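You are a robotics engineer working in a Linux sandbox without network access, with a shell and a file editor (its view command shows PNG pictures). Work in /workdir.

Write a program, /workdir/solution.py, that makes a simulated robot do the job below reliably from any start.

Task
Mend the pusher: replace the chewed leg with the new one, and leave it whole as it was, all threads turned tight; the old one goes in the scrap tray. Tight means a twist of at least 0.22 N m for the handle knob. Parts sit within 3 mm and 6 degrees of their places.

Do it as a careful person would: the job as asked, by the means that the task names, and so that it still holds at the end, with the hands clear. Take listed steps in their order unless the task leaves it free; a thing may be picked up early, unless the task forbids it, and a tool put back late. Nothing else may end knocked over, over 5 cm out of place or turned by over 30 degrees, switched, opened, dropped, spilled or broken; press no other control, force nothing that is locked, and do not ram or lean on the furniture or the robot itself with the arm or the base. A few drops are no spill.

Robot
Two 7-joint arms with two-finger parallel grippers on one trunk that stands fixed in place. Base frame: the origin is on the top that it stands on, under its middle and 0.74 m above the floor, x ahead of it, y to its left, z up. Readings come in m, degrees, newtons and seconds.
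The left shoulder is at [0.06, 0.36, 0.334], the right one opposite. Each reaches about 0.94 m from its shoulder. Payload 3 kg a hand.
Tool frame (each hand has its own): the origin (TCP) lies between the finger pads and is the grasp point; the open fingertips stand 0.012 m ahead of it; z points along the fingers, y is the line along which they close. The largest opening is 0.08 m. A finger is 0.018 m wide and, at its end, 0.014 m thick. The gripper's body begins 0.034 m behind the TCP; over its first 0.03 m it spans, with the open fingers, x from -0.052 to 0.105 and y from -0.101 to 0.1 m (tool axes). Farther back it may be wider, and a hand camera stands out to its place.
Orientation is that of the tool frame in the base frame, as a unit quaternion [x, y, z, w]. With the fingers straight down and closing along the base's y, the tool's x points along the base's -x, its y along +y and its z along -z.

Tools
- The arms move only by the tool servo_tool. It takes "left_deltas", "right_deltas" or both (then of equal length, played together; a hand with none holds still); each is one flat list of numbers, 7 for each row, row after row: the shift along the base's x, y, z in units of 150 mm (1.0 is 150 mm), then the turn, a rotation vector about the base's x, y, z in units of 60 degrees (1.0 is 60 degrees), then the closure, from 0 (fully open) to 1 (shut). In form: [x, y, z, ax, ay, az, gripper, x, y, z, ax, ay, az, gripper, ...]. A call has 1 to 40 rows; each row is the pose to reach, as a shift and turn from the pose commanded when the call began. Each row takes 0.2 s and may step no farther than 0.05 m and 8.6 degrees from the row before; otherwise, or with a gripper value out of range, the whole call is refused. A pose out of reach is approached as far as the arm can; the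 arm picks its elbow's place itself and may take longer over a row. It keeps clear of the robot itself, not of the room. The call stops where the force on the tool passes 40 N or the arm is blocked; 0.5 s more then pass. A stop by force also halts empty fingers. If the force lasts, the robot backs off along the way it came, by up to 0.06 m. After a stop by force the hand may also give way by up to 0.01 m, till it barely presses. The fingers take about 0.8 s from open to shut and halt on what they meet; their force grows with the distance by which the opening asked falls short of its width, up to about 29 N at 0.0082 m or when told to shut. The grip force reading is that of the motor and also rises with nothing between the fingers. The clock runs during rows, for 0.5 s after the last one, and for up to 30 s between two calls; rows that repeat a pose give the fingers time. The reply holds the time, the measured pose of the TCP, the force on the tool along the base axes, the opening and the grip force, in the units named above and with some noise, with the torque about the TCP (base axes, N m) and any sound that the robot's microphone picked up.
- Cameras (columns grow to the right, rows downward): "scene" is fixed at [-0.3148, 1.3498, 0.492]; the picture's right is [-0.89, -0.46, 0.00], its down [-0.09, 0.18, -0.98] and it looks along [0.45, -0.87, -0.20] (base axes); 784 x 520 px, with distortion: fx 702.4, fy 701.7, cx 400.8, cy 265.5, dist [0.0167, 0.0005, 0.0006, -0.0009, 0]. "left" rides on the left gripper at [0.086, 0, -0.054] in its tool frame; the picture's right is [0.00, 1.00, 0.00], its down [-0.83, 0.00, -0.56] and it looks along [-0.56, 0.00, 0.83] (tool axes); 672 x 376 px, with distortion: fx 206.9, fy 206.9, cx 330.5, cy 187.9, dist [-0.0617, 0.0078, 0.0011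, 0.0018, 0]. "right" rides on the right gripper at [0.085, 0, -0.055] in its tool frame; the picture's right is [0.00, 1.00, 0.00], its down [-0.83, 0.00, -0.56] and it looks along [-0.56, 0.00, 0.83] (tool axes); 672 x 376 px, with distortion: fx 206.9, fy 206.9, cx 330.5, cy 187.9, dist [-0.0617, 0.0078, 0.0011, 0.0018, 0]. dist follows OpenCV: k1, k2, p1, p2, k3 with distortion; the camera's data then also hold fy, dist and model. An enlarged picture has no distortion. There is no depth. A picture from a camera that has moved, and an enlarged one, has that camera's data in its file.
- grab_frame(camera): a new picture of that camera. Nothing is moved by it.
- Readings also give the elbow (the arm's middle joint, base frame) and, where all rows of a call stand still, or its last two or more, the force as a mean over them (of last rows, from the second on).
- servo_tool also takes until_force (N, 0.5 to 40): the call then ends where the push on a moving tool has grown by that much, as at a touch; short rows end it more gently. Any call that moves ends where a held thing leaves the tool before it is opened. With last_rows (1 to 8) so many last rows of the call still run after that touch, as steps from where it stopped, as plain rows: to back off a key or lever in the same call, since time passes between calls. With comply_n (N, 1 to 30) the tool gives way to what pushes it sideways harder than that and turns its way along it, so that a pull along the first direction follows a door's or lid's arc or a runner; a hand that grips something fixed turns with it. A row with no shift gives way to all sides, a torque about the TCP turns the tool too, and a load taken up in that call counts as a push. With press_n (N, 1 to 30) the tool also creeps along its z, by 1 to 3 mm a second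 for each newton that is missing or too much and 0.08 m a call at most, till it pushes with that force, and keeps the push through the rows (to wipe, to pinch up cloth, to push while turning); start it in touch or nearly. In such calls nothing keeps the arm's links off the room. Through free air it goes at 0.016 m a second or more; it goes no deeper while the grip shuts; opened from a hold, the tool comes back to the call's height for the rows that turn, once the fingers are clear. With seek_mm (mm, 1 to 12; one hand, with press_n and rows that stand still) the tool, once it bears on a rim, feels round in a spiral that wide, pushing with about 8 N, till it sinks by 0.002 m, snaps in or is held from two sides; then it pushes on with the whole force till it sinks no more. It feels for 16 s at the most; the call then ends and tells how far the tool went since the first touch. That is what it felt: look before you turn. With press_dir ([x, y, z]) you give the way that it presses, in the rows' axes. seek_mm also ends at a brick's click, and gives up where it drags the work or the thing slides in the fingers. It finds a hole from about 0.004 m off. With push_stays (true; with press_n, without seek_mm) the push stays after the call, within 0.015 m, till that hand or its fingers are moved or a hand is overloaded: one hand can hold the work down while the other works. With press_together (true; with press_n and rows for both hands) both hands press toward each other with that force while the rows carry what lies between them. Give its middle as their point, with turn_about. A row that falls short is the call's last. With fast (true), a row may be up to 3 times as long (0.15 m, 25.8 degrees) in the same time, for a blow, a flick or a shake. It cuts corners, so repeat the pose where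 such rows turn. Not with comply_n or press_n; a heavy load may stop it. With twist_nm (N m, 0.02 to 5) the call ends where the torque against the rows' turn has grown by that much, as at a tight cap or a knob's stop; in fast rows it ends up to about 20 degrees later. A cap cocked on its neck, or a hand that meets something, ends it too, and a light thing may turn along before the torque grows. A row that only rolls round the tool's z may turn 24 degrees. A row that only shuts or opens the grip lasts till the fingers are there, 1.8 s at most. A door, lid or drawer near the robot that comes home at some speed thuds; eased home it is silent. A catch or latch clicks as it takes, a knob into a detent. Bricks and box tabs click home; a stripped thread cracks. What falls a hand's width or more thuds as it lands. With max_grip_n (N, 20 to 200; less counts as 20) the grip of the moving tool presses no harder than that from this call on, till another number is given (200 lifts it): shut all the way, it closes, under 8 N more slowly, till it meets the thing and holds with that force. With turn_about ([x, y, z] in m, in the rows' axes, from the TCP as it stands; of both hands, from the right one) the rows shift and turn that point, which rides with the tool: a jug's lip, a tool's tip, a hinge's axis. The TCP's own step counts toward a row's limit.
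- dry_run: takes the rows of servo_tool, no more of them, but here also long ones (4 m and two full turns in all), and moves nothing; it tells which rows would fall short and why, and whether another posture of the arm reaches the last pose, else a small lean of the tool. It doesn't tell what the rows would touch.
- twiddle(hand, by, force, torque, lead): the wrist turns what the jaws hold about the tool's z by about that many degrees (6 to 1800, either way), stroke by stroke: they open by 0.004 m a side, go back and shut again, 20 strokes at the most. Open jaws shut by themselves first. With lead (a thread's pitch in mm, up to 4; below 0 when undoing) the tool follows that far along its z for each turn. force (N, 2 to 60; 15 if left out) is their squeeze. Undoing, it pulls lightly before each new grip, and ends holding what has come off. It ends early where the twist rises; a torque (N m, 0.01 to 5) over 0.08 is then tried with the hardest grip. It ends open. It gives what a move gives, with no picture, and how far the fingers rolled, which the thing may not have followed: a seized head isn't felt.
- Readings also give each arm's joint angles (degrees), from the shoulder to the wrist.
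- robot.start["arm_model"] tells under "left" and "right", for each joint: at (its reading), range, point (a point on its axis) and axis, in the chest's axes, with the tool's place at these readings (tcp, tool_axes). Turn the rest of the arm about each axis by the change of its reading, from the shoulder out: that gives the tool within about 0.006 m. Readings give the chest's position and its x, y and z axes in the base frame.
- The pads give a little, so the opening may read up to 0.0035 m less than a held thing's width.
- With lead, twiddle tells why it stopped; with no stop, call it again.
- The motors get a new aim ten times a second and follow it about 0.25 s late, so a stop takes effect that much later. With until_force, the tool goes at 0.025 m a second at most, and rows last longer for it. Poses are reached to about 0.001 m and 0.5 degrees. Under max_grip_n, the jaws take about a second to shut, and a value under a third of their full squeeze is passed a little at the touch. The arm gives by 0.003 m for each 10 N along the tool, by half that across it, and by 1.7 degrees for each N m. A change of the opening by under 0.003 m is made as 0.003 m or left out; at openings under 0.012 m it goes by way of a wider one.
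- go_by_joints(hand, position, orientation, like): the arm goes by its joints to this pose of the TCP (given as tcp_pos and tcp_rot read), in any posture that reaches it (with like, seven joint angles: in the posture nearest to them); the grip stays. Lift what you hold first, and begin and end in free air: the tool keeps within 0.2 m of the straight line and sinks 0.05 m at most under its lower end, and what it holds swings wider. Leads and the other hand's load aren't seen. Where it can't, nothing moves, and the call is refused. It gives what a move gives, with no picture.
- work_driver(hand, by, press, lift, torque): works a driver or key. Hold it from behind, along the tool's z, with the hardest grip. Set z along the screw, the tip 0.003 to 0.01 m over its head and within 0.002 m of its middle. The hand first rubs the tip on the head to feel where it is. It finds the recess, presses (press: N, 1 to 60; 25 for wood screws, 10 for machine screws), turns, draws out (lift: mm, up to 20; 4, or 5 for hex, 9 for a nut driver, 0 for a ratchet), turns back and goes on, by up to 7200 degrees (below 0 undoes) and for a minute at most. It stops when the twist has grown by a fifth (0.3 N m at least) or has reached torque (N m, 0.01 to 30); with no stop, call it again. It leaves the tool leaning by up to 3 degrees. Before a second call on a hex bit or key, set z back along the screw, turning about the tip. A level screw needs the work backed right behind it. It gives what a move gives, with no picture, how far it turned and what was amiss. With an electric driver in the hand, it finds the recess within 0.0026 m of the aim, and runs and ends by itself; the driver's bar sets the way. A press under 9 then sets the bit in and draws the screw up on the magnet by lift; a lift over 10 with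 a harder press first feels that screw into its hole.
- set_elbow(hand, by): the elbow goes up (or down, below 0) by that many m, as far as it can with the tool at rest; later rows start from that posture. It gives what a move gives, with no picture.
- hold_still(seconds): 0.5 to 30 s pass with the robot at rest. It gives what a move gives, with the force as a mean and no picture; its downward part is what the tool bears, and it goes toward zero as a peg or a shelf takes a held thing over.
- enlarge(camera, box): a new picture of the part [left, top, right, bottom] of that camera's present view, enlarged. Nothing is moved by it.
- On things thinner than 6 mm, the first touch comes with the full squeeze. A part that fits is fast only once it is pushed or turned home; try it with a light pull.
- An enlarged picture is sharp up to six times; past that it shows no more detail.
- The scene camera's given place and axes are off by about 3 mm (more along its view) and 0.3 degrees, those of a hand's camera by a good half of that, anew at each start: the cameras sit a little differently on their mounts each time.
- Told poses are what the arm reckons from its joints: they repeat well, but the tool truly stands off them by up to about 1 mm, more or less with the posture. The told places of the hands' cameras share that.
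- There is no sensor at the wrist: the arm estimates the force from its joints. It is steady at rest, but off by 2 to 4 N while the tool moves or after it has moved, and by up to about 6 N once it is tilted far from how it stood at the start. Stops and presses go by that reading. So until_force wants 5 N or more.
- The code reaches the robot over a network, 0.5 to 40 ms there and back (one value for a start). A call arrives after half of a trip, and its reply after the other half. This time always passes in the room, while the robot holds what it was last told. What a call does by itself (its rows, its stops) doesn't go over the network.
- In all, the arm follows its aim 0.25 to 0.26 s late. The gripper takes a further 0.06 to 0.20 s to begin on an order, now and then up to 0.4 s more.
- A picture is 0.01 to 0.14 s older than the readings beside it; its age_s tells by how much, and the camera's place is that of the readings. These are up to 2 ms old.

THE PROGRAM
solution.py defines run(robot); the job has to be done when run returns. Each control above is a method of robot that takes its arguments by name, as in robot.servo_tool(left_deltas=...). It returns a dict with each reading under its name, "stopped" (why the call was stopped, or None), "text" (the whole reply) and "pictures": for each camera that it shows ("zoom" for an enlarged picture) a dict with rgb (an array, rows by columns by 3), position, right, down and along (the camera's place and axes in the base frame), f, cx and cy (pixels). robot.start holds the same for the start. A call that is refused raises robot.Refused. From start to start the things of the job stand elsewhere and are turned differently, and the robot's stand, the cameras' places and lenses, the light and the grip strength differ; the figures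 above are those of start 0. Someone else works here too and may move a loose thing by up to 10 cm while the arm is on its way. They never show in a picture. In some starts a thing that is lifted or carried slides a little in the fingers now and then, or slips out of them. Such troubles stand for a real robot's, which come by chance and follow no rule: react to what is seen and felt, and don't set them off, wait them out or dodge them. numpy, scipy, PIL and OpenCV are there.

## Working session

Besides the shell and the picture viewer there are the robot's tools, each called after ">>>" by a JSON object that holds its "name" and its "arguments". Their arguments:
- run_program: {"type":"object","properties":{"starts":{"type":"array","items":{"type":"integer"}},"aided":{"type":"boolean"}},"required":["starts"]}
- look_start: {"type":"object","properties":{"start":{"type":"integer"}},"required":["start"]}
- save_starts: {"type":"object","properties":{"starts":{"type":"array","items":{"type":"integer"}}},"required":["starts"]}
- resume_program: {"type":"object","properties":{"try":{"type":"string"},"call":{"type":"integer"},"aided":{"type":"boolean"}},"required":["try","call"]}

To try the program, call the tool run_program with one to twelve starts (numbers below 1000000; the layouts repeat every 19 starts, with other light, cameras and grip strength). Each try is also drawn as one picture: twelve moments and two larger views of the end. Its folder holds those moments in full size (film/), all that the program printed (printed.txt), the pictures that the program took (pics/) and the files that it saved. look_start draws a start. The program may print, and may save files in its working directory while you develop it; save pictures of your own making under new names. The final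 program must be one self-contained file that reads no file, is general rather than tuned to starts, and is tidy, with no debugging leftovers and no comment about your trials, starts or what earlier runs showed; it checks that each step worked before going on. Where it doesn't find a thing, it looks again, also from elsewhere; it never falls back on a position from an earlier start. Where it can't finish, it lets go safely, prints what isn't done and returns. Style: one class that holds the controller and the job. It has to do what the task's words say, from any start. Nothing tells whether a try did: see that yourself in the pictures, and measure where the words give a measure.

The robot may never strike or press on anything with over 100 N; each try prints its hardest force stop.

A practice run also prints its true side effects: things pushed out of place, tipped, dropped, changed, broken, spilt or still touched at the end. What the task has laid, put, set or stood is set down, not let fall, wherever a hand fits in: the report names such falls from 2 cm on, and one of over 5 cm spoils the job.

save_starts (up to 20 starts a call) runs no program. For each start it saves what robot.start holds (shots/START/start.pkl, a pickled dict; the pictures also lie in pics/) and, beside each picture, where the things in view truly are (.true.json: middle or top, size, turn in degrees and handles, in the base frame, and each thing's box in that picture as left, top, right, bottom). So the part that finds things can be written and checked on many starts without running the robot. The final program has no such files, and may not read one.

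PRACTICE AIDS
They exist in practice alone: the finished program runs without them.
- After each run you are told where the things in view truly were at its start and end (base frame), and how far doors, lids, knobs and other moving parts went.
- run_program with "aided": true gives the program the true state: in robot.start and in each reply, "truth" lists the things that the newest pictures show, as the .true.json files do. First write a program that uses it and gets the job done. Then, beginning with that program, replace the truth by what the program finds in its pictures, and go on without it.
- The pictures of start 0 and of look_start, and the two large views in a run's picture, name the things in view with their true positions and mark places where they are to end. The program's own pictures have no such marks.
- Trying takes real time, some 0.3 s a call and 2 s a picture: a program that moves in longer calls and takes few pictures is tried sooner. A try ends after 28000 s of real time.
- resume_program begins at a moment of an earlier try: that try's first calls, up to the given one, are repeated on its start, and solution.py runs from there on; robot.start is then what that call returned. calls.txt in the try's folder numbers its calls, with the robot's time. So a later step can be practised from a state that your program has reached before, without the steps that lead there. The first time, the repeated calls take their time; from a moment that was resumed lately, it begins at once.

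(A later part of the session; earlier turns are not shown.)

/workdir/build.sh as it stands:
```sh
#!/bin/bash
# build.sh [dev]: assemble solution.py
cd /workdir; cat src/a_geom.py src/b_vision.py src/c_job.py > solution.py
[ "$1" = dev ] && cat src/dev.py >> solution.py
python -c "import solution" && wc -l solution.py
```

```bash
cd /workdir && sed -n 420,860p src/c_job.py
```

```text
        if self.hand not in self.parked:
            x, y = self.base[self.hand] + (0.22, SIDE[self.hand] * 0.43)
            self.rise(0.2)
            self.travel(self.with_wrist(self.hand, x, y, 0.4, -45))
            self.parked.add(self.hand)

    def rise(self, height):
        aim = self.aim[self.hand]
        if aim[2, 3] < height:
            self.move(raised(aim, height - aim[2, 3]))

    def untwist(self):
        """With the tool at rest in free air, bring a strayed elbow or wrist back into line."""
        hand, aim, joints = self.hand, self.aim[self.hand], self.reading("joint angles")
        if abs(joints[2]) > 25 or abs(joints[4]) > 100:
            like = [-SIDE[hand] * wrap(self.bearing(hand, aim[:2, 3]) + 180),
                    joints[1] * np.cos(np.radians(joints[2])), 0, joints[3], 0,
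                    joints[5] * np.cos(np.radians(joints[4])), self.wrist(hand, aim)]
            with suppress(self.robot.Refused):
                self.state = self.robot.go_by_joints(
                    hand=hand, position=aim[:3, 3].tolist(), like=[float(angle) for angle in like],
                    orientation=Rotation.from_matrix(aim[:3, :3]).as_quat().tolist())
                self.aim[hand] = self.tool(hand)

    # ---- Looking

    def look(self):
        picture = self.robot.grab_frame(camera=self.hand)["pictures"][self.hand]
        return make_view(picture, self.tool(self.hand), self.reading("finger_gap"),
                         self.mount[self.hand])

    def best_fit(self, views, name, guesses, slack, reaches):
        """Fit a thing from each guess; gives the best pose and how well it is borne out."""
        scene, others = self.model(name), self.scene(self.group(name))
        return max((fit(views, scene, others, guess, slack, reaches)[:2] for guess in guesses),
                   key=lambda result: result[1])

    def variants(self, name, pose):
        """The turns of a pose that only a close fit can tell apart."""
        if name in KNOBS:
            return [pose @ frame(yaw=yaw) for yaw in (0, 24, -24)]
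        return [pose, pose @ frame(yaw=180)] if name in LEGS else [pose]

    def places(self, views, name, rest, radius, count):
        """Where a thing that rests on the table like this may be, this far round where it was."""
        last = self.pose(name)
        others = self.scene(self.group(name))
        low, high = (np.clip(last[:2, 3].clip(*WORKPLACE) + side, *WORKPLACE) for side in (-radius, radius))
        yaws = heading(last) + (np.arange(-36, 36, 18) if name in KNOBS else np.arange(-90, 90, 5))
        return search([masked(view, others, 1) for view in views],
                      [(shape, rest @ seat) for shape, seat in self.model(name)], low, high, yaws, count)

    def seek(self, views, name, radius):
        """Search the views for a thing that stands on the table."""
        guesses = [guess for place in self.places(views, name, frame(), radius, 3)
                   for guess in self.variants(name, place)]
        pose, support = self.best_fit(views, name, guesses, STANDING, (9, 5, 3, 2))
        # Off the bare table, other small dark things could pass for a knob.
        seen = support > LIKELY and (name not in KNOBS or self.on_bare_table(pose))
        if seen:
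            self.put(name, None, pose)
        return seen

    def on_bare_table(self, pose):
        return heights_under(np.float32(self.bare), upright(pose)[None], np.zeros((1, 3)))[0, 0] > 0

    def refit(self, name, views):
        """Follow a standing thing that may have shifted a little; False if it is not seen there."""
        last = upright(self.pose(name))
        pose, support = self.best_fit(views, name, self.variants(name, last), STANDING, (8, 4, 2, 2))
        seen = support > np.interp(self.shift(name, last, pose), (0.001, 0.004, 0.012), (0.25, LIKELY, SURE))
        if seen:
            self.put(name, None, pose)
        return seen

    def find(self, name, view, leeway=0.015):
        """Bring a standing thing's pose up to date; it is a setback if the thing has moved far."""
        last = upright(self.pose(name))
        if not self.refit(name, [view]) and not self.seek([view], name, 0.12):
            self.lost.add(name)
            raise RuntimeError(f"the {name} is out of sight")
        if self.shift(name, last, self.pose(name)) > leeway:
            raise RuntimeError(f"the {name} is not where it was")

    def shift(self, name, before, after):
        """How far a thing's farthest moved point has gone between two standing poses."""
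        step = offset(before, after)
        return np.linalg.norm(step[:2]) + (0 if name in KNOBS else 0.1 * abs(step[5]))

    def locate(self, views, name, radius):
        """Search the views for a part that may lie anyhow, this far round where it was."""
        last, others, shape = self.pose(name), self.scene([name]), SHAPES[name]
        spots = spots_on(shape)
        middle = spots[:, 2].max() / 2
        ground = widened(self.heights([name], robot=False), 0.005)
        room = np.float32(self.bare & ~self.robot_cells(0))
        ceiling = room * (widened(ground, 0.03) + (0.04 if name in KNOBS else 0.09))
        ceiling *= np.linalg.norm(GRID[..., :2] - last[:2, 3], axis=-1) < radius
        seat = self.pose("sole") @ SEATS[name] @ frame(z=0.008 * (name in KNOBS))

        def merit(pose, support):
            """A fit's support, less for floating, sinking in or lying among other things."""
            if self.seated(name, pose):
                return support + 0.1
            points = carry(pose, spots)
            hover = -heights_under(ground, pose[None], spots).max()
            overlap = sum(within(other, carry(np.linalg.inv(at), points), -0.003).mean()
                          for other, at in others)
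            among = (heights_under(room, upright(pose)[None], spots * (1, 0, 0)) == 0).mean()
            return support - 50 * max(hover - 0.002, -0.002 - points[:, 2].min(), 0) - overlap - among

        fits = [self.best_fit(views, name, self.variants(name, guess)[:3 if name in KNOBS else 1],
                              FALLEN, (7, 4, 3, 2))
                for guess in [seat] + search_fallen(views, shape, others, ceiling)]
        for rest in [grounded(shape, rolled(roll) @ frame(z=-middle)) for roll in RESTS.get(name, ())]:
            for place in self.places(views, name, rest, radius, 2):
                for guess in self.variants(name, place):
                    pose, support, _ = fit(views, [(shape, rest)], others, guess, STANDING, (9, 5, 3, 2))
                    fits.append((pose @ rest, support + 0.1))
        pose, support = max(fits, key=lambda result: merit(*result))
        if merit(pose, support) < 0.45:
            return False
        self.put(name, None, max(lookalikes(name, pose), key=lambda alike: np.vdot(alike, last)))
        return True

    def seated(self, name, pose):
        """Whether a part at this pose sits on its seat; a knob may be anywhere on its thread."""
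        seat = self.pose("sole") @ SEATS[name]
        step = min((offset(seat, alike) for alike in lookalikes(name, pose)), key=np.linalg.norm)
        if name in KNOBS:
            askew = tilt(pose) > 12 or not -0.003 < step[2] < 0.012
        else:
            askew = np.linalg.norm(step[3:]) > 0.06 or abs(step[2]) > 0.003
        return not askew and np.linalg.norm(step[:2]) < 0.004

    def take_stock(self, views):
        """Follow the standing things near these views, in case they have been pushed."""
        middle = np.mean([view.camera[:2, 3] for view in views], axis=0)
        for name in [name for name in SHAPES if self.holder[name] is None and name not in self.lost]:
            if np.linalg.norm(self.pose(name)[:2, 3] - middle) < 0.27 and not self.refit(name, views):
                self.seek(views, name, 0.07)

    def hunt(self, name):
        """Look for a lost thing from near where it was, or failing that over the whole workplace."""
        look_for = self.seek if name in ("sole", "tray") else self.locate
        for _ in range(3):
            spot = upright(self.pose(name))
            self.use(min(HANDS, key=lambda hand: self.reluctance(hand) + self.strain(
                hand, self.with_wrist(hand, *spot[:3, 3], -45)[None])[0]))
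            views = self.views_round(spot)
            self.take_stock(views)
            if not look_for(views, name, 0.2):
                if not look_for(self.overview(), name, 1.0):
                    break
            elif np.linalg.norm((self.pose(name) - spot)[:2, 3]) < 0.1:
                return
        raise RuntimeError(f"the {name} is nowhere to be seen")

    def peek(self, name, goal):
        """Look past the load at the thing that it is to go into, from beside its goal."""
        load = self.held()
        above = raised(goal, 0.1 - goal[2, 3]) @ np.linalg.inv(self.taken)
        poses = np.array([above @ frame(0.035, y) for y in (0.06, -0.06)])
        heights = self.heights()
        cost = (self.effort(self.hand, poses, heights)
                + crowding(heights, poses @ self.taken, self.footprint(load)))
        self.travel(poses[cost.argmin()])
        view = self.look()
        self.see_in_hand(load, view)
        self.find(name, view)

    def views_round(self, pose):
        """Three near views from all sides, taken above the nearest spot that the arm has room at."""
        spots = GRID[::2, ::2, :2].reshape(-1, 2)
        cost = (20 * np.linalg.norm(spots - pose[:2, 3], axis=1) + 99 * (spots[:, 0] > 0.42)
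                + self.strain(self.hand, self.with_wrist(self.hand, *spots.T, 0, -45)))
        views = []
        for wrist in (-165, -45, 70):
            self.travel(self.with_wrist(self.hand, *spots[cost.argmin()], 0.21, wrist))
            views.append(self.look())
        return views

    def overview(self):
        """High views of the whole workplace by the working hand."""
        views = []
        self.rise(0.25)
        for y, yaw in ((0.19, 90), (0.19, 0), (-0.17, 0), (-0.17, -90)):
            self.travel(frame(0.38, SIDE[self.hand] * y, 0.36, SIDE[self.hand] * yaw) @ DOWN)
            views.append(self.look())
        return views

    def survey(self):
        """Find the pusher, the tray and the new leg, and map what else is on the table."""
        self.holder.clear()
        for self.hand in HANDS:
            self.rise(0.38)
        outer, inner = sorted(HANDS, key=lambda hand: -SIDE[hand] * self.aim[hand][1, 3])
        self.hand = inner
        self.move(frame(0.45, SIDE[inner] * 0.15, 0.38, heading(self.aim[inner])) @ DOWN)
        self.use(inner)
        views = self.overview()
        for name in ("sole", "tray", "new leg"):
            self.put(name, None, frame(0.3))
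            if name == "sole":
                for part in SEATS.keys() - {"sole", "new leg"}:
                    self.holder[part], self.local[part] = "sole", SEATS[part]
            if not self.seek(views, name, 1.0):
                self.use(outer if self.hand == inner else inner)
                views = self.overview()
                if not self.seek(views, name, 1.0):
                    raise RuntimeError(f"the {name} is nowhere to be seen")
        self.map_table(views)

    def map_table(self, views):
        """Mark the bare table; take small things on it as low, large ones as rising slopes."""
        views = [masked(view, self.scene(), 3) for view in views]
        match, seen = evidence(views, GRID, TABLE)
        apart = CELL * ndimage.distance_transform_edt(top_view(self.scene(), MAP_X, MAP_Y)[0] == 0)
        wide = (match * seen > 0.5).any(axis=0) | ((apart < 0.09) & ~seen.any(axis=0))
        patches, _ = ndimage.label(ndimage.binary_opening(ndimage.binary_closing(wide), iterations=2))
        wide = patches == np.bincount(patches[patches > 0]).argmax()
        row = np.arange(len(MAP_X))[:, None]
        last_bare = np.maximum.accumulate(np.where(wide, row, -1), axis=0)
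        slope = np.minimum(0.012 + 1.5 * CELL * (row - last_bare), 0.28)
        # Past the table's side edges it ends early, and nothing tall stands there.
        short = ndimage.binary_dilation(last_bare[-1] < 0.75 * np.median(last_bare[-1]), iterations=3)
        outside = np.minimum.accumulate(short) | np.minimum.accumulate(short[::-1])[::-1]
        small = ndimage.binary_opening(unlike_table(views, GRID + (0, 0, 0.016)), np.ones((2, 2)))
        self.bare = ndimage.binary_opening(wide & ~outside & ~(small & (apart > 0.04)), iterations=2)
        self.clutter = np.float32(np.where(wide | outside, 0.025, slope)
                                  * (~self.bare & (last_bare >= 0) & ~self.robot_cells(0.05)))

    def calibrate(self, hand):
        """Find a hand camera's true seat from three views of the pusher round one spot."""
        self.use(hand)
        views = self.views_round(self.pose("sole"))
        self.find("sole", views[0])
        pose, support, mount = fit(views, self.model("sole"), self.scene(self.group("sole")),
                                   upright(self.pose("sole")), STANDING, (6, 3, 2, 2), MOUNT)
        if support < SURE:
            raise RuntimeError("the views of the pusher do not agree")
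        self.mount[self.hand] = self.mount[self.hand] @ mount
        self.put("sole", None, pose)
        self.home = pose
        self.tell_legs_apart(views)

    def tell_legs_apart(self, views):
        """True if the old leg shows saw marks; if the other does, the sole's frame is turned round."""
        old, good = (self.scars(views, self.pose(leg)) for leg in ("old leg", "good leg"))
        if good > old + 0.03:
            self.home, self.local["sole"] = (pose @ frame(yaw=180) for pose in (self.home, self.pose("sole")))
        return old > good + 0.05

    def scars(self, views, leg):
        """The share of a leg's top that lies in narrow dark bands."""
        points, marks = carry(leg, np.array([(x, -0.002, 0.043) for x in np.arange(-0.1, 0.1, 0.001)])), []
        for view in views:
            eye, pixels = view.camera[:3, 3], project(view, points)[None]
            seen = (sample(view.clear, pixels)[0] > 0.99) & (cast(self.scene(), eye, points - eye)[0] > 0.97)
            dark = ndimage.black_tophat(np.log(sample(view.rgb[..., 0], pixels)[0] + 8), 17) > 0.25
            marks.extend(dark[ndimage.binary_erosion(seen, iterations=4)])
        return sum(marks) / max(len(marks), 1)

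    def see_in_hand(self, name, view):
        """Fit the held thing, which may have slid or tipped between the pads."""
        tool, slack = self.tool(self.hand), KNOB_IN_HAND if name in KNOBS else IN_HAND
        guesses = self.variants(name, tool @ self.taken)[:3 if name in KNOBS else 1]
        pose, support = self.best_fit([view], name, guesses, slack, (10, 5, 3, 2))
        if support < SURE:
            guesses = [tool @ nudge([x, 0, z, 0, lean, 0]) @ self.taken for x in (-0.012, 0, 0.012)
                       for z in (0, 0.004) for lean in (-0.12, 0, 0.12)]
            pose, support = self.best_fit([view], name, guesses, slack, (20, 10, 5, 3, 2))
        if support < LIKELY:
            self.lost.add(name)
            raise RuntimeError(f"the {name} does not sit well in the hand")
        self.put(name, self.hand, pose)

    def see_tipping(self, name, before, after):
        """By how many degrees the held bar has tipped between the pads from one view to the next."""
        tool, local, top = self.tool(self.hand), self.local[name], SHAPES[name][0].corners[:, 2].max()
        near_end = np.stack(np.meshgrid(np.sign(local[0, 0]) * np.linspace(0.08, 0.122, 80),
                                        np.linspace(-0.013, 0.013, 50), top), axis=-1)[:, :, 0]
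        # What shows through the outer half of the riser's hole changes as the stud comes in.
        steady = (name != "riser") | (abs(abs(near_end[..., :2]) - (0.102, 0)) > (0.004, 0.008)).any(axis=-1)

        def tipped(degrees):
            return frame(z=0.005) @ DOWN @ leaning(degrees) @ frame(z=-0.005) @ local

        def patch(view, degrees):
            pixels = project(after, carry(tool @ tipped(degrees), near_end))
            return np.log(sample(view.rgb[..., 0], pixels) + 8)[steady]

        best = max(np.arange(-7, 7, 0.1),
                   key=lambda degrees: np.corrcoef(patch(before, 0), patch(after, degrees))[0, 1])
        self.local[name] = self.taken = tipped(best)
        return abs(best)

    def see_seated(self, name, view):
        """Fit a part where it sits on the sole; gives its step from its proper seat."""
        seat = self.pose("sole") @ SEATS[name]
        guesses = self.variants(name, self.pose(name)) if name in KNOBS else [seat]
        pose, support = self.best_fit([view], name, guesses,
                                      KNOB_SEATED if name in KNOBS else SEATED, (8, 4, 2, 2))
        if support < LIKELY:
            self.lost.add(name)
            raise RuntimeError(f"the {name} is not on the pusher")
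        self.put(name, "sole", pose)
        return offset(seat, pose)

    def check_seated(self, name):
        view = self.look()
        self.find("sole", view, leeway=1.0)
        return self.see_seated(name, view)

    # ---- Choosing

    def free_spots(self, name, rest=np.eye(4)):
        """Places on the bare table for a thing that is to rest like this, with a cost for each."""
        heights = np.maximum(self.heights(self.group(name)), np.float32(0.02) * ~self.bare)
        spots = GRID[::4, ::4][widened(heights, 0.025)[::4, ::4] == 0]
        turns = np.array([0]) if name in KNOBS else np.arange(-180, 180, 15)
        here = self.pose(name)
        poses = frame(spots[:, :1], spots[:, 1:2], 0, heading(here) + turns).reshape(-1, 4, 4)
        cost = crowding(heights, poses, self.footprint(name, rest))
        cost += np.tile(0.003 * abs(turns), len(spots))
        cost += 3 * np.linalg.norm(poses[:, :2, 3] - here[:2, 3], axis=1)
        cost += heights_under(widened(np.float32(~self.bare), 0.08), poses, np.zeros((1, 3)))[:, 0]
        cost += np.interp(np.linalg.norm(poses[:, :2, 3], axis=1), (0.15, 0.21, 0.26), (8, 1, 0))
        elbow_room = 0.175 if name == "handle" else 0.075
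        keep_off = [(self.pose(other), elbow_room) for other in {"sole", "tray", "new leg"} - {name}]
        # A leg that slips at its seat falls beside it, and the hand needs room to take it there.
        for pose, radius in keep_off + [(self.pose("sole") @ frame(y=-0.08), 0.07)]:
            cost += 40 * np.maximum(radius - np.linalg.norm(poses[:, :2, 3] - pose[:2, 3], axis=1), 0)
        return poses, cost

    def choose(self, name, goals, costs, onto=None):
        """The easiest hand, grip and goal for moving a thing, or None if there is no way."""
        # A part that is to be fitted is taken near its middle, a seated leg clear of the studs.
        offsets = GRIPS[name].offsets[:1 if onto == "sole" else 3 if self.holder[name] == "sole" else 4]
        if self.held():
            grips = [(self.hand, np.linalg.inv(self.local[name]), 0)]
            if onto == "sole" and not self.well_held(name):
                return None
        else:
            here = self.heights(self.group(self.root(name)))
            grips = [(hand, grip_on(name, yaw, along), 25 * along + self.reluctance(hand))
                     for hand in HANDS for along in offsets
                     for yaw in range(0, 360, 18 if name in KNOBS else 180)]
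            grips = [(hand, grip, cost + self.effort(hand, (self.pose(name) @ grip)[None], here)[0])
                     for hand, grip, cost in grips]
            grips = sorted(grips, key=lambda option: option[2])[:12]
        there = self.heights(self.group(name) + (self.group(onto) if onto and name not in KNOBS else []))
        keep = np.argsort(costs)[:2500]
        goals, costs, options = goals[keep], costs[keep], []
        for hand, grip, cost in grips:
            total = cost + costs + self.effort(hand, goals @ grip, there)
            options += [(total[i] + 2 * rank, hand, grip, goals[i])
                        for rank, i in enumerate(np.argsort(total)[:4])]
        for cost, hand, grip, goal in sorted(options, key=lambda option: option[0])[:16]:
            if cost < 25:
                self.use(hand)
                if self.reachable(self.errand(name, grip, goal)):
                    return SimpleNamespace(grip=grip, goal=goal, cost=cost)
        return None

    def reluctance(self, hand):
        """The cost of changing hands, and of a hand's setbacks in the present step."""
        return 0.7 * (hand != self.hand) + 3 * max(self.setbacks.count(hand) - 1, 0)

    def well_held(self, name):
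        """Whether the load hangs level and near its middle, as it must for a close fit."""
        local = self.local[name]
        return abs(local[0, 3]) < GRIPS[name].offsets[0] + 0.012 and -local[2, 2] > np.cos(0.035)

    def effort(self, hand, poses, heights):
        return self.strain(hand, poses) + crowding(heights, poses, UNDERSIDE)

    def errand(self, name, grip, goal):
        """The poses that the working hand would pass in bringing a thing to a goal."""
        start, poses = self.aim[self.hand], []
        if not self.held():
            take = self.pose(name) @ grip
            poses, start = self.route(start, raised(take, 0.07)) + [take] * 3, raised(take, 0.05)
        return poses + self.route(start, raised(goal @ grip, 0.04), name, grip) + [goal @ grip]

    # ---- Taking and putting

    def pick(self, name, grip):
        """Look at a thing from just above, take it and lift it clear."""
        style, root = GRIPS[name], self.root(name)
        self.opening[self.hand] = 0.08
        self.travel(raised(self.pose(name) @ grip, 0.07))
        self.untwist()
        view, before = self.look(), self.pose(name)
        self.find(root, view)
        if root != name:
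            self.see_seated(name, view)
        if name == "old leg" and root != name and not self.tell_legs_apart([view]):
            raise RuntimeError("this leg shows no saw marks")
        pose = self.pose(name)
        pose = frame(*pose[:2, 3], max(pose[2, 3], SEATS[name][2, 3] * (root != name)),
                     heading(before if name in KNOBS else pose))
        self.opening[self.hand] = style.opening
        self.close_in(name, pose @ grip, 0.025)
        self.check_gap(name)
        self.take(name, np.linalg.inv(grip) @ frame(yaw=heading(self.pose(name)) - heading(pose)))
        self.move(raised(self.aim[self.hand], style.entry if root != name else 0.012), 0.008)
        self.see_in_hand(name, self.look())
        self.lost.discard(name)

    def close_in(self, name, tool, height):
        """Feel the way down round a thing from this height and shut the fingers on it."""
        self.lost.add(name)
        self.move(raised(tool, height))
        if self.move(tool, 0.005, until_force=9) and (self.tool(self.hand) - tool)[2, 3] > 0.004:
            raise RuntimeError(f"the fingers landed on the {name}")
        self.set_jaws(0)

    def take(self, name, local):
        self.holder[name], self.local[name], self.taken = self.hand, local, local
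        self.width = self.reading("finger_gap")

    def check_gap(self, name):
        if abs(self.reading("finger_gap") - GRIPS[name].width) > 0.004:
            raise RuntimeError(f"the fingers missed the {name}")

    def lower(self, goal, force=7):
        """Go down until the load bears on something; gives how far short of the goal that is."""
        if not self.move(raised(goal, 0.006), 0.004, until_force=force):
            self.move(raised(goal, -0.005), 0.002, until_force=force)
        return self.tool(self.hand)[2, 3] - goal[2, 3]

    def release(self, name, holder, pose):
        self.put(name, holder, pose)
        self.set_jaws(max(GRIPS[name].opening, self.width + 0.013))
        self.move(raised(self.aim[self.hand], 0.07))
        self.opening[self.hand] = 0.08

    def set_down(self, name, goal, onto=None):
        """Stand the held thing on the table, or in the tray."""
        if onto:
```

```bash
cd /workdir && sed -n 860,1140p src/c_job.py
```

```text
        if onto:
            inside = np.linalg.inv(self.pose(onto)) @ goal
            self.peek(onto, goal)
            goal = upright(self.pose(onto)) @ inside
        doubtful = name in self.lost
        self.travel(raised(goal @ np.linalg.inv(self.local[name]), 0.04 if onto or doubtful else 0.015))
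        if not (onto or doubtful):
            self.see_in_hand(name, self.look())
        tool = goal @ np.linalg.inv(self.local[name])
        if abs(self.lower(tool, 12 if doubtful else 7)) > 0.006 and not doubtful:
            self.lost.add(name)
            raise RuntimeError(f"the {name} did not come to stand")
        self.release(name, onto, goal)

    def insert(self, name, goal):
        """Line the held part up with its seat by eye and slide it down into it."""
        style = GRIPS[name]
        seat = np.linalg.inv(self.pose("sole")) @ goal
        for x, y in ((0, 0), (0, 0), (1, 0), (-1, 0), (0, -1), (0, 1), (2, 0), (-2, 0)):
            shift = (x, y - 2.5 * (name in LEGS))
            if name in BARS:
                self.peek("sole", self.pose("sole") @ seat)
            self.travel(raised(self.seat_pose(name, seat, shift), style.entry + 0.004))
            for _ in range(3):
                view = self.look()
                self.see_in_hand(name, view)
                if not self.well_held(name):
                    raise RuntimeError(f"the {name} has shifted in the fingers")
                if name not in BARS:
                    self.find("sole", view)
                goal = self.seat_pose(name, seat, shift)
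                step = offset(self.tool(self.hand), raised(goal, style.entry))
                self.move(raised(goal, style.entry), 0.01)
                if np.linalg.norm(step[:2]) + 0.1 * np.linalg.norm(step[3:]) < 0.003:
                    break
            if name in LEGS:
                # It comes down beside the sole and is laid flat against it before its lugs enter.
                self.move(raised(goal, 0.023), 0.004, until_force=7)
                shift = (x, 1.5)
                goal = self.seat_pose(name, seat, shift)
                self.move(raised(goal, (self.tool(self.hand) - goal)[2, 3] + 0.001), 0.001)
            if (self.thread_on(name, seat, shift) if name in BARS
                    else abs(self.lower(raised(goal, 0.008 * (name in KNOBS)))) < 0.003):
                return
            self.move(raised(self.seat_pose(name, seat, shift), style.entry), 0.01)
        raise RuntimeError(f"the {name} does not go in")

    def thread_on(self, name, seat, shift):
        """Wiggle the held bar on the tips of the studs and push it down them. True if it gets home.

        An end that rests on a stud tips the bar, which would then wedge on the other stud.
        """
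        def at_height(z):
            return raised(self.seat_pose(name, seat, shift), z - seat[2, 3])

        def tipping():
            views.append(self.look())
            return self.see_tipping(name, *views[-2:])

        def sinks(depth):
            stopped = self.move(at_height(STUD_TOP - depth), 0.001, until_force=7)
            return tipping() < 0.7 and not stopped

        views = [self.look()]
        self.move(at_height(STUD_TOP - 0.0035), 0.002)
        self.servo(wiggle(at_height(STUD_TOP - 0.0035)))
        if tipping() < 3.5 and sinks(0.0045) and sinks(0.0075):
            if self.lower(at_height(seat[2, 3]), 15) < 0.013:
                return True
            tipping()
        # Its lower end is raised first: drawn off aslant, it would take the sole along.
        bar = self.pose(name)
        self.move(at_height(bar[2, 3] + 0.098 * abs(bar[2, 0])), 0.002)
        return False

    def seat_pose(self, name, seat, shift):
        """The tool pose that puts the held part on its seat, or so many mm beside it."""
        seat = upright(self.pose("sole")) @ frame(*0.001 * np.array(shift)) @ seat
        if name not in KNOBS:
            return seat @ np.linalg.inv(self.local[name])
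        level = frame(yaw=heading(self.aim[self.hand])) @ DOWN
        return frame(*seat[:3, 3] - carry(level, self.local[name][:3, 3])) @ level

    def bring(self, name, aims, onto=None):
        """Take a thing for one of the goals that aims() gives, if need be by way of the table."""
        for _ in range(3):
            if not self.held():
                plan = self.choose(name, *aims(), onto) or self.choose(name, *self.relay_spots(name))
                if not plan:
                    self.lost.add(name)
                    raise RuntimeError(f"no hand reaches the {name}")
                self.pick(name, plan.grip)
            plan = self.choose(name, *aims(), onto)
            if plan:
                return plan.goal
            self.unload(aims()[0])
        raise RuntimeError(f"there is no way to bring the {name} to its place")

    def relay_spots(self, name, rest=np.eye(4)):
        """Free places that both hands reach."""
        poses, cost = self.free_spots(name, rest)
        for hand in HANDS:
            reach = np.linalg.norm(poses[:, :2, 3] - self.base[hand], axis=1)
            cost += np.interp(reach, (0.28, 0.36, 0.62, 0.75), (3, 0, 0, 3))
        return poses, cost

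    def unload(self, ends=None):
        """Put the load down as near upright as may be, where it is easy to take on to one of ends."""
        name, rest = self.held(), np.eye(4)
        if name in self.lost:
            rest = righted(self.local[name])[1] if name in KNOBS else DOWN @ self.local[name]
            rest = grounded(SHAPES[name], np.linalg.inv(upright(rest)) @ rest)
        goals, costs = self.turned(name, *self.relay_spots(name, rest))
        heights = widened(self.heights(), 0.015)
        if tilt(rest) > 45:
            grips = sorted(fallen_grips(name, rest), key=lambda grip: grip[2])[:4]
            costs += np.min([cost + self.effort(hand, goals @ tool, heights)
                             for tool, _, cost in grips for hand in HANDS], axis=0)
        elif ends is not None:
            grips = [grip_on(name, yaw, GRIPS[name].offsets[0]) for yaw in (0, 180)]
            for hand in HANDS:
                costs += np.min([self.effort(hand, goals @ grip, heights)
                                 + self.strain(hand, ends @ grip).min() for grip in grips], axis=0).clip(0, 8)
        plan = self.choose(name, goals @ rest, costs)
        if not plan:
            raise RuntimeError(f"there is no room for the {name}")
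        self.set_down(name, plan.goal)

    def turned(self, name, poses, costs):
        """Goals for a knob in every turn, since any will do; other goals as they are."""
        if name not in KNOBS:
            return poses, costs
        turns = np.arange(-180, 180, 30)[:, None]
        return (frame(*poses[:, :3, 3].T, heading(self.pose(name)) + turns).reshape(-1, 4, 4),
                (costs + 0.002 * abs(turns)).ravel())

    # ---- Retrieving

    def retrieve(self, name):
        """Find a lost thing again and, unless it is in its place, stand it on a free spot."""
        for turn in range(7):
            self.hunt(name)
            if name in ("sole", "tray") or self.settled(name, 10 if turn else 0.1):
                self.lost.remove(name)
                return
            width = self.take_fallen(name)
            if not width:
                self.drag(name)
                continue
            along, camera = np.linalg.inv(self.taken)[0, [3, 0]]
            if (name not in KNOBS and abs(roll_of(-self.taken[2])) > TOPPLED and along * camera > 0.08
                    and abs(self.width - width) < 0.008):
                self.hand_over(name)
            self.unload()
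        raise RuntimeError(f"the {name} can't be stood up")

    def settled(self, name, crowd):
        """Whether a part is on its seat, scrapped, or standing with no more than this crowding."""
        pose = self.pose(name)
        if self.seated(name, pose):
            seat = self.pose("sole") @ SEATS[name]
            if name in KNOBS:
                rise = (pose - seat)[2, 3]
                if rise < 0.006 or self.unwound[name] <= FREE:
                    self.unwound[name] = np.clip(360 * rise / PITCH - 300, 0, THREAD)
                seat = frame(*seat[:2, 3], pose[2, 3], heading(pose))
            self.put(name, "sole", seat)
        elif name == "old leg" and self.in_tray(name):
            self.put(name, "tray", pose)
        elif (tilt(pose) < (15 if name in KNOBS else 5) and pose[2, 3] < 0.004
              and crowding(self.heights([name]), upright(pose)[None], self.footprint(name))[0] < crowd):
            self.put(name, None, upright(pose))
        else:
            return False
        return True

    def in_tray(self, name):
        points = carry(np.linalg.inv(self.pose("tray")) @ self.pose(name), spots_on(SHAPES[name]))
        return (abs(points) < (0.135, 0.0425, 0.055)).all()

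    def takes(self, name, heights):
        """The ways to take a part as it lies: cost, tool pose, width and the hand's underside."""
        for tool, width, cost in fallen_grips(name, self.pose(name)):
            points = hand_points(width + 0.014)
            lift = heights_under(np.minimum(heights, 0.004), tool[None], points).max() + 0.002
            yield cost, raised(tool, max(lift, 0)), width, points

    def take_fallen(self, name):
        """Pick a part up as it lies; gives its expected width there, or None if there is no room."""
        heights = self.heights([name])
        choice = self.approach([(cost, crowding(heights, tool[None], points)[0], [tool], width)
                                for cost, tool, width, points in self.takes(name, heights)])
        if not choice:
            return None
        (tool,), width = choice
        self.opening[self.hand] = width + 0.014
        self.close_in(name, tool, 0.05)
        self.move(raised(tool, 0.012), 0.004)
        if self.reading("finger_gap") < 0.006:
            raise RuntimeError(f"the fingers missed the {name}")
        self.take(name, np.linalg.inv(tool) @ self.pose(name))
        clear = tool if name in KNOBS else raised(levelled(tool), 0.12 * abs(tool[2, 0]))
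        self.move(raised(clear, GRIPS[name].entry + 0.015), 0.008)
        return width

    def approach(self, options):
        """Of (cost, crowding, tool poses, detail), go above the easiest that a hand can pass.

        With each setback the choice is left more to chance, so that a bad one is not repeated.
        """
        ranked = []
        for (cost, crowd, poses, detail), hand in product(options, HANDS):
            strain = self.strain(hand, np.array(poses)).max()
            if max(crowd, strain) < 10:
                cost += self.chance.uniform(0, 1.5 * len(self.setbacks) - 1)
                ranked.append((cost + crowd + strain + self.reluctance(hand), hand, poses, detail))
        for _, hand, poses, detail in sorted(ranked, key=lambda option: option[0])[:12]:
            self.use(hand)
            hover = raised(poses[0], 0.2 - poses[0][2, 3])
            if self.reachable(self.route(self.aim[hand], hover)[::-2][::-1] + poses):
                self.travel(hover)
                self.untwist()
                return poses, detail
        return None

    def ways_out(self, name, heights):
        """The best few shifts along the table after which a part can be taken, with their costs."""
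        pose, angles = self.pose(name), np.radians(np.arange(0, 360, 15))
        steps = np.multiply.outer(np.arange(0.015, 0.151, 0.015), [np.cos(angles), np.sin(angles)])
        ways = frame(steps[:, 0], steps[:, 1]).reshape(-1, 4, 4)
        ground = np.maximum(heights, np.float32(0.02) * ~self.bare)
        hits = (heights_under(ground, ways @ pose, spots_on(SHAPES[name])) > 0.003).mean(axis=1)
        costs = 20 * np.linalg.norm(ways[:, :2, 3], axis=1)
        costs += 300 * hits.reshape(len(steps), -1).cumsum(axis=0).ravel()
        costs += np.min([cost + crowding(heights, ways @ tool, points) + self.strain(hand, ways @ tool)
                         for cost, tool, _, points in self.takes(name, heights) for hand in HANDS], axis=0)
        return [(costs[i], ways[i]) for i in np.argsort(costs)[:20] if costs[i] < 25]

    def touches(self, name):
        """Poses of the shut fingertips on a part's upper side, and a cost that favours its middle."""
        pose, span = self.pose(name), np.arange(-0.04, 0.041, CELL)
        xs, ys = carry(pose, spots_on(SHAPES[name])).mean(axis=0)[:2, None] + span
        relief = top_view([(SHAPES[name], pose)], xs, ys)[0]
        relief = (relief > 0) * widened(np.float32(relief), 0.01)
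        i, j = np.argwhere(relief > 0)[::2].T
        poses = frame(xs[i], ys[j], relief[i, j] + 0.012, np.arange(0, 360, 15)[:, None]) @ DOWN
        return poses.reshape(-1, 4, 4), np.tile(60 * np.hypot(span[i], span[j]), len(poses))

    def drag(self, name):
        """Draw a part out into the open, with the shut fingertips pressed onto it."""
        pose, heights, options = self.pose(name), self.heights([name]), []
        touches, costs = self.touches(name)
        for cost, way in self.ways_out(name, heights):
            crowds = np.max([crowding(heights, frame(*share * way[:2, 3]) @ touches, hand_points(0))
                             for share in np.linspace(0, 1, 4)], axis=0)
            options += [(cost + costs[i], crowds[i], [touches[i], way @ touches[i]], way)
                        for i in np.argsort(costs + crowds)[:60]]
        choice = self.approach(options)
        if not choice:
            raise RuntimeError(f"no hand reaches the {name}")
        (touch, _), way = choice
        self.opening[self.hand] = 0
        self.move(raised(touch, 0.03))
        if self.move(raised(touch, -0.016), 0.003, until_force=6):
            self.move(way @ self.aim[self.hand], 0.004, press_n=6)
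            self.put(name, None, way @ pose)
        self.rise(0.2)

    def hand_over(self, name):
        """Pass a fallen bar to the other hand, which takes it by its top or else by its side."""
        giver, point = self.hand, np.linalg.inv(self.taken)[:3, 3]
        roll, end = roll_of(-self.taken[2]), np.sign(point[0])
        next_roll = 90 * np.sign(roll) * (abs(roll) > 135)
        grip = frame(*point) @ rolled(-roll) @ frame(yaw=90 - 90 * end) @ DOWN
        place, width = grip_across(name, next_roll, -GRIPS[name].offsets[0] * end)
        other_grip = place @ frame(yaw=90 + 90 * end) @ DOWN
        bar = min((frame(0.41, 0, 0.33, yaw) @ rolled((roll + next_roll) / 2) for yaw in (0, 180)),
                  key=lambda bar: SIDE[giver] * (bar @ grip)[1, 2])
        self.travel(levelled(bar @ grip))
        self.untwist()
        self.move(bar @ grip)
```

```bash
cd /workdir && sed -n 1140,1410p src/c_job.py
```

```text
        self.move(bar @ grip)
        self.hand = OTHER[giver]
        try:
            self.opening[self.hand] = 0.07
            self.travel(bar @ other_grip @ frame(z=-0.15))
            self.move(bar @ other_grip @ frame(z=-0.04))
            if not self.move(bar @ other_grip, 0.005, until_force=9):
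                self.set_jaws(0)
                if abs(self.reading("finger_gap") - width) < 0.005:
                    self.take(name, np.linalg.inv(other_grip))
                    self.hand = giver
        finally:
            self.set_jaws(0.07)
            self.move(self.aim[self.hand] @ frame(z=-0.15))
            self.use(self.holder[name])
        self.move(levelled(self.aim[self.hand]))

    # ---- Knobs

    def knob_plans(self, knob, soles, heights):
        """For each hand and facing: its cost of working on a knob, at each pose of the sole."""
        outward = soles @ SEATS[knob] @ frame(z=TURNING_HEIGHT, yaw=180 * (knob == KNOBS[0]))
        return {(hand, facing): 0.5 * (facing == 180) + np.max(
            [self.effort(hand, outward @ frame(yaw=facing + yaw) @ DOWN, heights)
             for yaw in np.linspace(-SWING, SWING, 7)], axis=0) for hand in HANDS for facing in (0, 180)}

    def over_knob(self, knob, turn):
        """The tool pose for turning a knob, so many degrees from the camera pointing outward."""
        z = SEATS[knob][2, 3] + TURNING_HEIGHT + PITCH * np.clip(self.unwound[knob], 0, THREAD) / 360
        return frame(*self.axis, z, heading(self.pose("sole")) + 180 * (knob == KNOBS[0]) + turn) @ DOWN

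    def stud(self, knob):
        return (self.pose("sole") @ SEATS[knob])[:2, 3]

    def see_knob(self, knob, leeway):
        """Look at a knob on the pusher; where its height belies the count of turns, trust that."""
        seen = 360 * self.check_seated(knob)[2] / PITCH
        if np.linalg.norm(self.stud(knob) - self.axis) > leeway:
            raise RuntimeError("the pusher has shifted")
        if abs(seen - min(self.unwound[knob], THREAD)) > 900:
            self.unwound[knob] = np.clip(seen, 0, THREAD)

    def reach_knob(self, knob):
        """Bring the open fingers of a hand down round a knob; gives the hand's facing."""
        self.axis = self.stud(knob)
        plans = self.knob_plans(knob, self.pose("sole")[None], self.heights(self.group("sole")))
        for hand, facing in sorted(plans, key=lambda key: plans[key][0] + self.reluctance(key[0])):
            self.use(hand)
            hover = raised(self.over_knob(knob, facing), 0.06)
            swing = [self.over_knob(knob, facing + yaw) for yaw in (0, SWING, 0, -SWING)]
            if self.reachable(self.route(self.aim[hand], hover)[::-3][::-1] + swing):
                break
        else:
            raise RuntimeError(f"no hand reaches the {knob}")
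        self.opening[hand] = 0.08
        self.travel(hover)
        self.untwist()
        self.see_knob(knob, 0.015)
        self.axis = self.stud(knob)
        self.opening[hand] = GRIPS[knob].opening
        self.move(raised(self.over_knob(knob, facing), 0.025))
        if self.move(self.over_knob(knob, facing), 0.005, until_force=9):
            raise RuntimeError(f"the fingers landed on the {knob}")
        return facing

    def stroke(self, knob, facing, sense):
        """Take hold of a knob and turn it as far as the hand can. True if it resisted hard."""
        # A lobe has to point straight at one of the pads, or the grip would squeeze the knob out.
        lobe = heading(self.pose(knob)) + 90 - heading(self.over_knob(knob, facing - SWING * sense))
        skip = max(0, (sense * lobe + 6) % 36 - 6)
        aim, start = self.aim[self.hand], self.over_knob(knob, facing - (SWING - skip) * sense)
        level = frame(*start[:3, 3], heading(aim)) @ DOWN
        rows = self.straight(aim, level) + helix(level, wrap(heading(start) - heading(aim)), 22, 0)
        self.servo(rows + rows[-1:], [GRIPS[knob].opening] * len(rows) + [0])
        self.check_gap(knob)
        if self.unwound[knob] > FREE:  # it only lies on its stud, and a turn would drag the pusher
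            return False
        if self.unwound[knob] < (200 if sense < 0 else 100):
            turned, resisted = self.firm_turn(knob, sense)
        else:
            turned, resisted = 2 * SWING - skip, False
            self.servo(helix(start, turned * sense, 22, PITCH))
        self.unwound[knob] += turned * sense
        self.local[knob] = self.local[knob] @ frame(z=PITCH * turned * sense / 360, yaw=turned * sense)
        return resisted

    def let_go(self, knob):
        if not self.opening[self.hand]:
            self.set_jaws(GRIPS[knob].opening)
        askew = wrap(heading(self.aim[self.hand]) - heading(self.over_knob(knob, 180)))
        if abs(askew) < 25:  # right above the handle, the camera would see nothing else
            self.servo(helix(self.aim[self.hand], np.copysign(35, askew) - askew, 22, 0))
        self.see_knob(knob, 0.007)

    def firm_turn(self, knob, sense):
        """Turn the held knob by one lobe while pressing the pusher onto the table to hold it.

        The press slants toward the pusher's middle, so that the far end grips the table too.
        """
        start, inward = self.aim[self.hand], self.pose("sole")[:2, 3] - self.stud(knob)
        press = {"press_n": float(min(18, 0.56 * self.reading("grip_force"))),
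                 "press_dir": [*(0.27 * inward / np.linalg.norm(inward)).tolist(), -0.96]}
        self.servo([start] * 6, **press)
        aim, stop = self.aim[self.hand], {"twist_nm": TIGHT} if sense < 0 else {}
        stopped = self.servo(helix(aim, 72 * sense, 4, 0), **press, **stop)
        end = self.tool(self.hand)
        # The press leaves the arm's aim some way below the tool, so this lift may come out short.
        with suppress(RuntimeError):
            self.servo([end, raised(end, 0.008)], [GRIPS[knob].opening] * 2)
        self.aim[self.hand] = self.tool(self.hand)
        if start[2, 3] - end[2, 3] > 0.005:
            raise RuntimeError(f"the {knob} slid between the pads")
        return abs(wrap(heading(end) - heading(aim))), stopped

    def unscrew(self, knob):
        facing = self.reach_knob(knob)
        for _ in range(36):
            self.stroke(knob, facing, 1)
            if self.unwound[knob] > FREE:
                self.take(knob, np.linalg.inv(frame(z=TURNING_HEIGHT) @ DOWN))
                self.move(raised(self.aim[self.hand], GRIPS[knob].entry), 0.005)
                self.see_in_hand(knob, self.look())
                return
            self.let_go(knob)
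        raise RuntimeError(f"the {knob} does not come off")

    def tighten(self, knob):
        """Screw a knob down until it has three times resisted hard and is seen to turn no farther."""
        facing, stalls = self.reach_knob(knob), 0
        for _ in range(40):
            before = heading(self.local[knob])
            stalls = stalls + 1 if self.stroke(knob, facing, -1) else 0
            self.let_go(knob)
            gain = abs((heading(self.local[knob]) - before + 36) % 72 - 36)
            if stalls > 4 or stalls > 2 and gain < 7:
                self.move(raised(self.aim[self.hand], 0.06))
                if self.unwound[knob] > 300:
                    raise RuntimeError(f"the {knob} has jammed above its seat")
                return
        raise RuntimeError(f"the {knob} does not come tight")

    # ---- The job

    def sites(self):
        """Places for the pusher near its own, with the cost of the knob work at each."""
        here = self.pose("sole")
        steps = np.arange(-0.16, 0.161, 0.02)
        moves = np.array([(x, y, yaw) for x in steps for y in steps for yaw in range(-90, 91, 15)])
        poses = frame(*(here[:2, 3] + moves[:, :2]).T, 0, heading(here) + moves[:, 2])
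        heights = self.heights(self.group("sole"))
        work = sum(np.min(list(self.knob_plans(knob, poses, heights).values()), axis=0) for knob in KNOBS)
        room = crowding(np.maximum(heights, np.float32(0.02) * ~self.bare), poses, self.footprint("sole"))
        return poses, work + room + 8 * np.linalg.norm(moves * [1, 1, 0.0015], axis=1)

    def make_room(self):
        """Move the pusher if a knob stands where no hand can work on it with ease."""
        here, heights = self.pose("sole"), self.heights(self.group("sole"))
        if self.held() or any(min(self.knob_plans(knob, here[None], heights).values())[0] > 4
                              for knob in KNOBS):
            self.set_down("sole", self.bring("sole", self.sites))

    def put_back(self):
        step = offset(self.home, self.pose("sole"))
        if self.held() or np.linalg.norm(step[:2]) > 0.02 or abs(step[5]) > np.radians(12):
            self.set_down("sole", self.bring("sole", lambda: (self.home[None], np.zeros(1))))

    def take_off(self, name):
        """Take a part off the pusher and stand it on the table."""
        if name in KNOBS and self.holder[name] == "sole":
            self.unscrew(name)
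        if self.holder[name]:
            self.set_down(name, self.bring(name, lambda: self.turned(name, *self.free_spots(name))))

    def scrap(self, name):
        def aims():
            steps = np.array([(x, y) for x in (0, -0.012, 0.012) for y in (0, -0.01, 0.01)])
            return (np.array([self.pose("tray") @ frame(x, y, 0.004, yaw) @ frame(y=-0.005)
                              for yaw in (0, 180) for x, y in steps]),
                    np.tile(60 * np.linalg.norm(steps, axis=1), 2))
        if self.holder[name] != "tray":
            self.set_down(name, self.bring(name, aims, "tray"), "tray")
            pose, support = self.best_fit([self.look()], name, [self.pose(name)], STANDING, (8, 4, 2, 2))
            self.put(name, "tray", pose)
            if support < LIKELY or not self.in_tray(name):
                self.lost.add(name)
                raise RuntimeError(f"the {name} is not seen in the tray")

    def assemble(self, name):
        def aims():
            flips = (0, 180) if name in BARS else (0,)
            poses = np.array([self.pose("sole") @ SEATS[name] @ frame(yaw=yaw) for yaw in flips])
            return self.turned(name, poses, np.array(flips) / 45)
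        if name in KNOBS and self.holder[name] == "sole" and self.unwound[name] > FREE:
            self.unscrew(name)
        if self.holder[name] != "sole":
            self.insert(name, self.bring(name, aims, "sole"))
            seat = self.pose("sole") @ SEATS[name]
            if name in KNOBS:
                self.unwound[name] = THREAD
                seat = raised(seat, PITCH * THREAD / 360)
            self.release(name, "sole", seat)
        if name in KNOBS:
            self.tighten(name)
        elif np.linalg.norm(self.check_seated(name)[:3]) > 0.0028:
            self.lost.add(name)
            raise RuntimeError(f"the {name} is not right down in its seat")
        else:
            self.local[name] = SEATS[name]

    def attempt(self, task, step, *arguments):
        """Do a step; after a setback, set things right and try it afresh."""
        self.setbacks = []
        while len(self.setbacks) < 8:
            try:
                if self.setbacks:
                    self.recover()
                step(*arguments)
                return True
            except (RuntimeError, ValueError, self.robot.Refused) as setback:
                print(f"Trying to {task}: {setback}")
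                self.setbacks.append(self.hand)
        return False

    def back_off(self):
        """Get the hand up into free air, and the arm back into its natural posture."""
        with suppress(RuntimeError):
            if not self.held() and not self.opening[self.hand]:
                self.set_jaws(min(self.reading("finger_gap") + 0.016, 0.08))
        with suppress(RuntimeError):
            self.rise(0.2)
        self.untwist()
        with suppress(RuntimeError):
            self.move(levelled(self.aim[self.hand]))

    def recover(self):
        self.back_off()
        if OTHER[self.hand] in self.holder.values():
            self.use(OTHER[self.hand])
        if self.held() and (self.lost or len(self.setbacks) > 1):
            self.unload()
        for name in [name for name in SHAPES if name in self.lost]:
            self.retrieve(name)

    def withdraw(self):
        """Set down what is still held and take the hands clear."""
        self.back_off()
        if self.held():
            self.lost.add(self.held())
            self.unload()
        self.use(self.hand)
        self.park()

    def mend(self):
        steps = [("find the things", self.survey),
                 *((f"set the {hand} camera true", self.calibrate, hand) for hand in HANDS),
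                 ("make room round the pusher", self.make_room),
                 *((f"take the {name} off", self.take_off, name) for name in (*KNOBS, *BARS[::-1])),
                 ("put the old leg in the scrap tray", self.scrap, "old leg"),
                 *((f"fit the {name}", self.assemble, name)
                   for name in ("new leg", *BARS, *KNOBS[::-1])),
                 ("put the pusher back in its place", self.put_back)]
        while steps and self.attempt(*steps[0]):
            steps.pop(0)
        self.lost.clear()
        self.attempt("take the hands clear", self.withdraw)
        print("Not done: " + ", ".join(step[0] for step in steps) if steps else "The pusher is mended.")


def run(robot):
    PusherMender(robot).mend()
```

```bash
cd /workdir && ./build.sh dev && cp -r src tmp/src_059
```

```text
1948 solution.py
```

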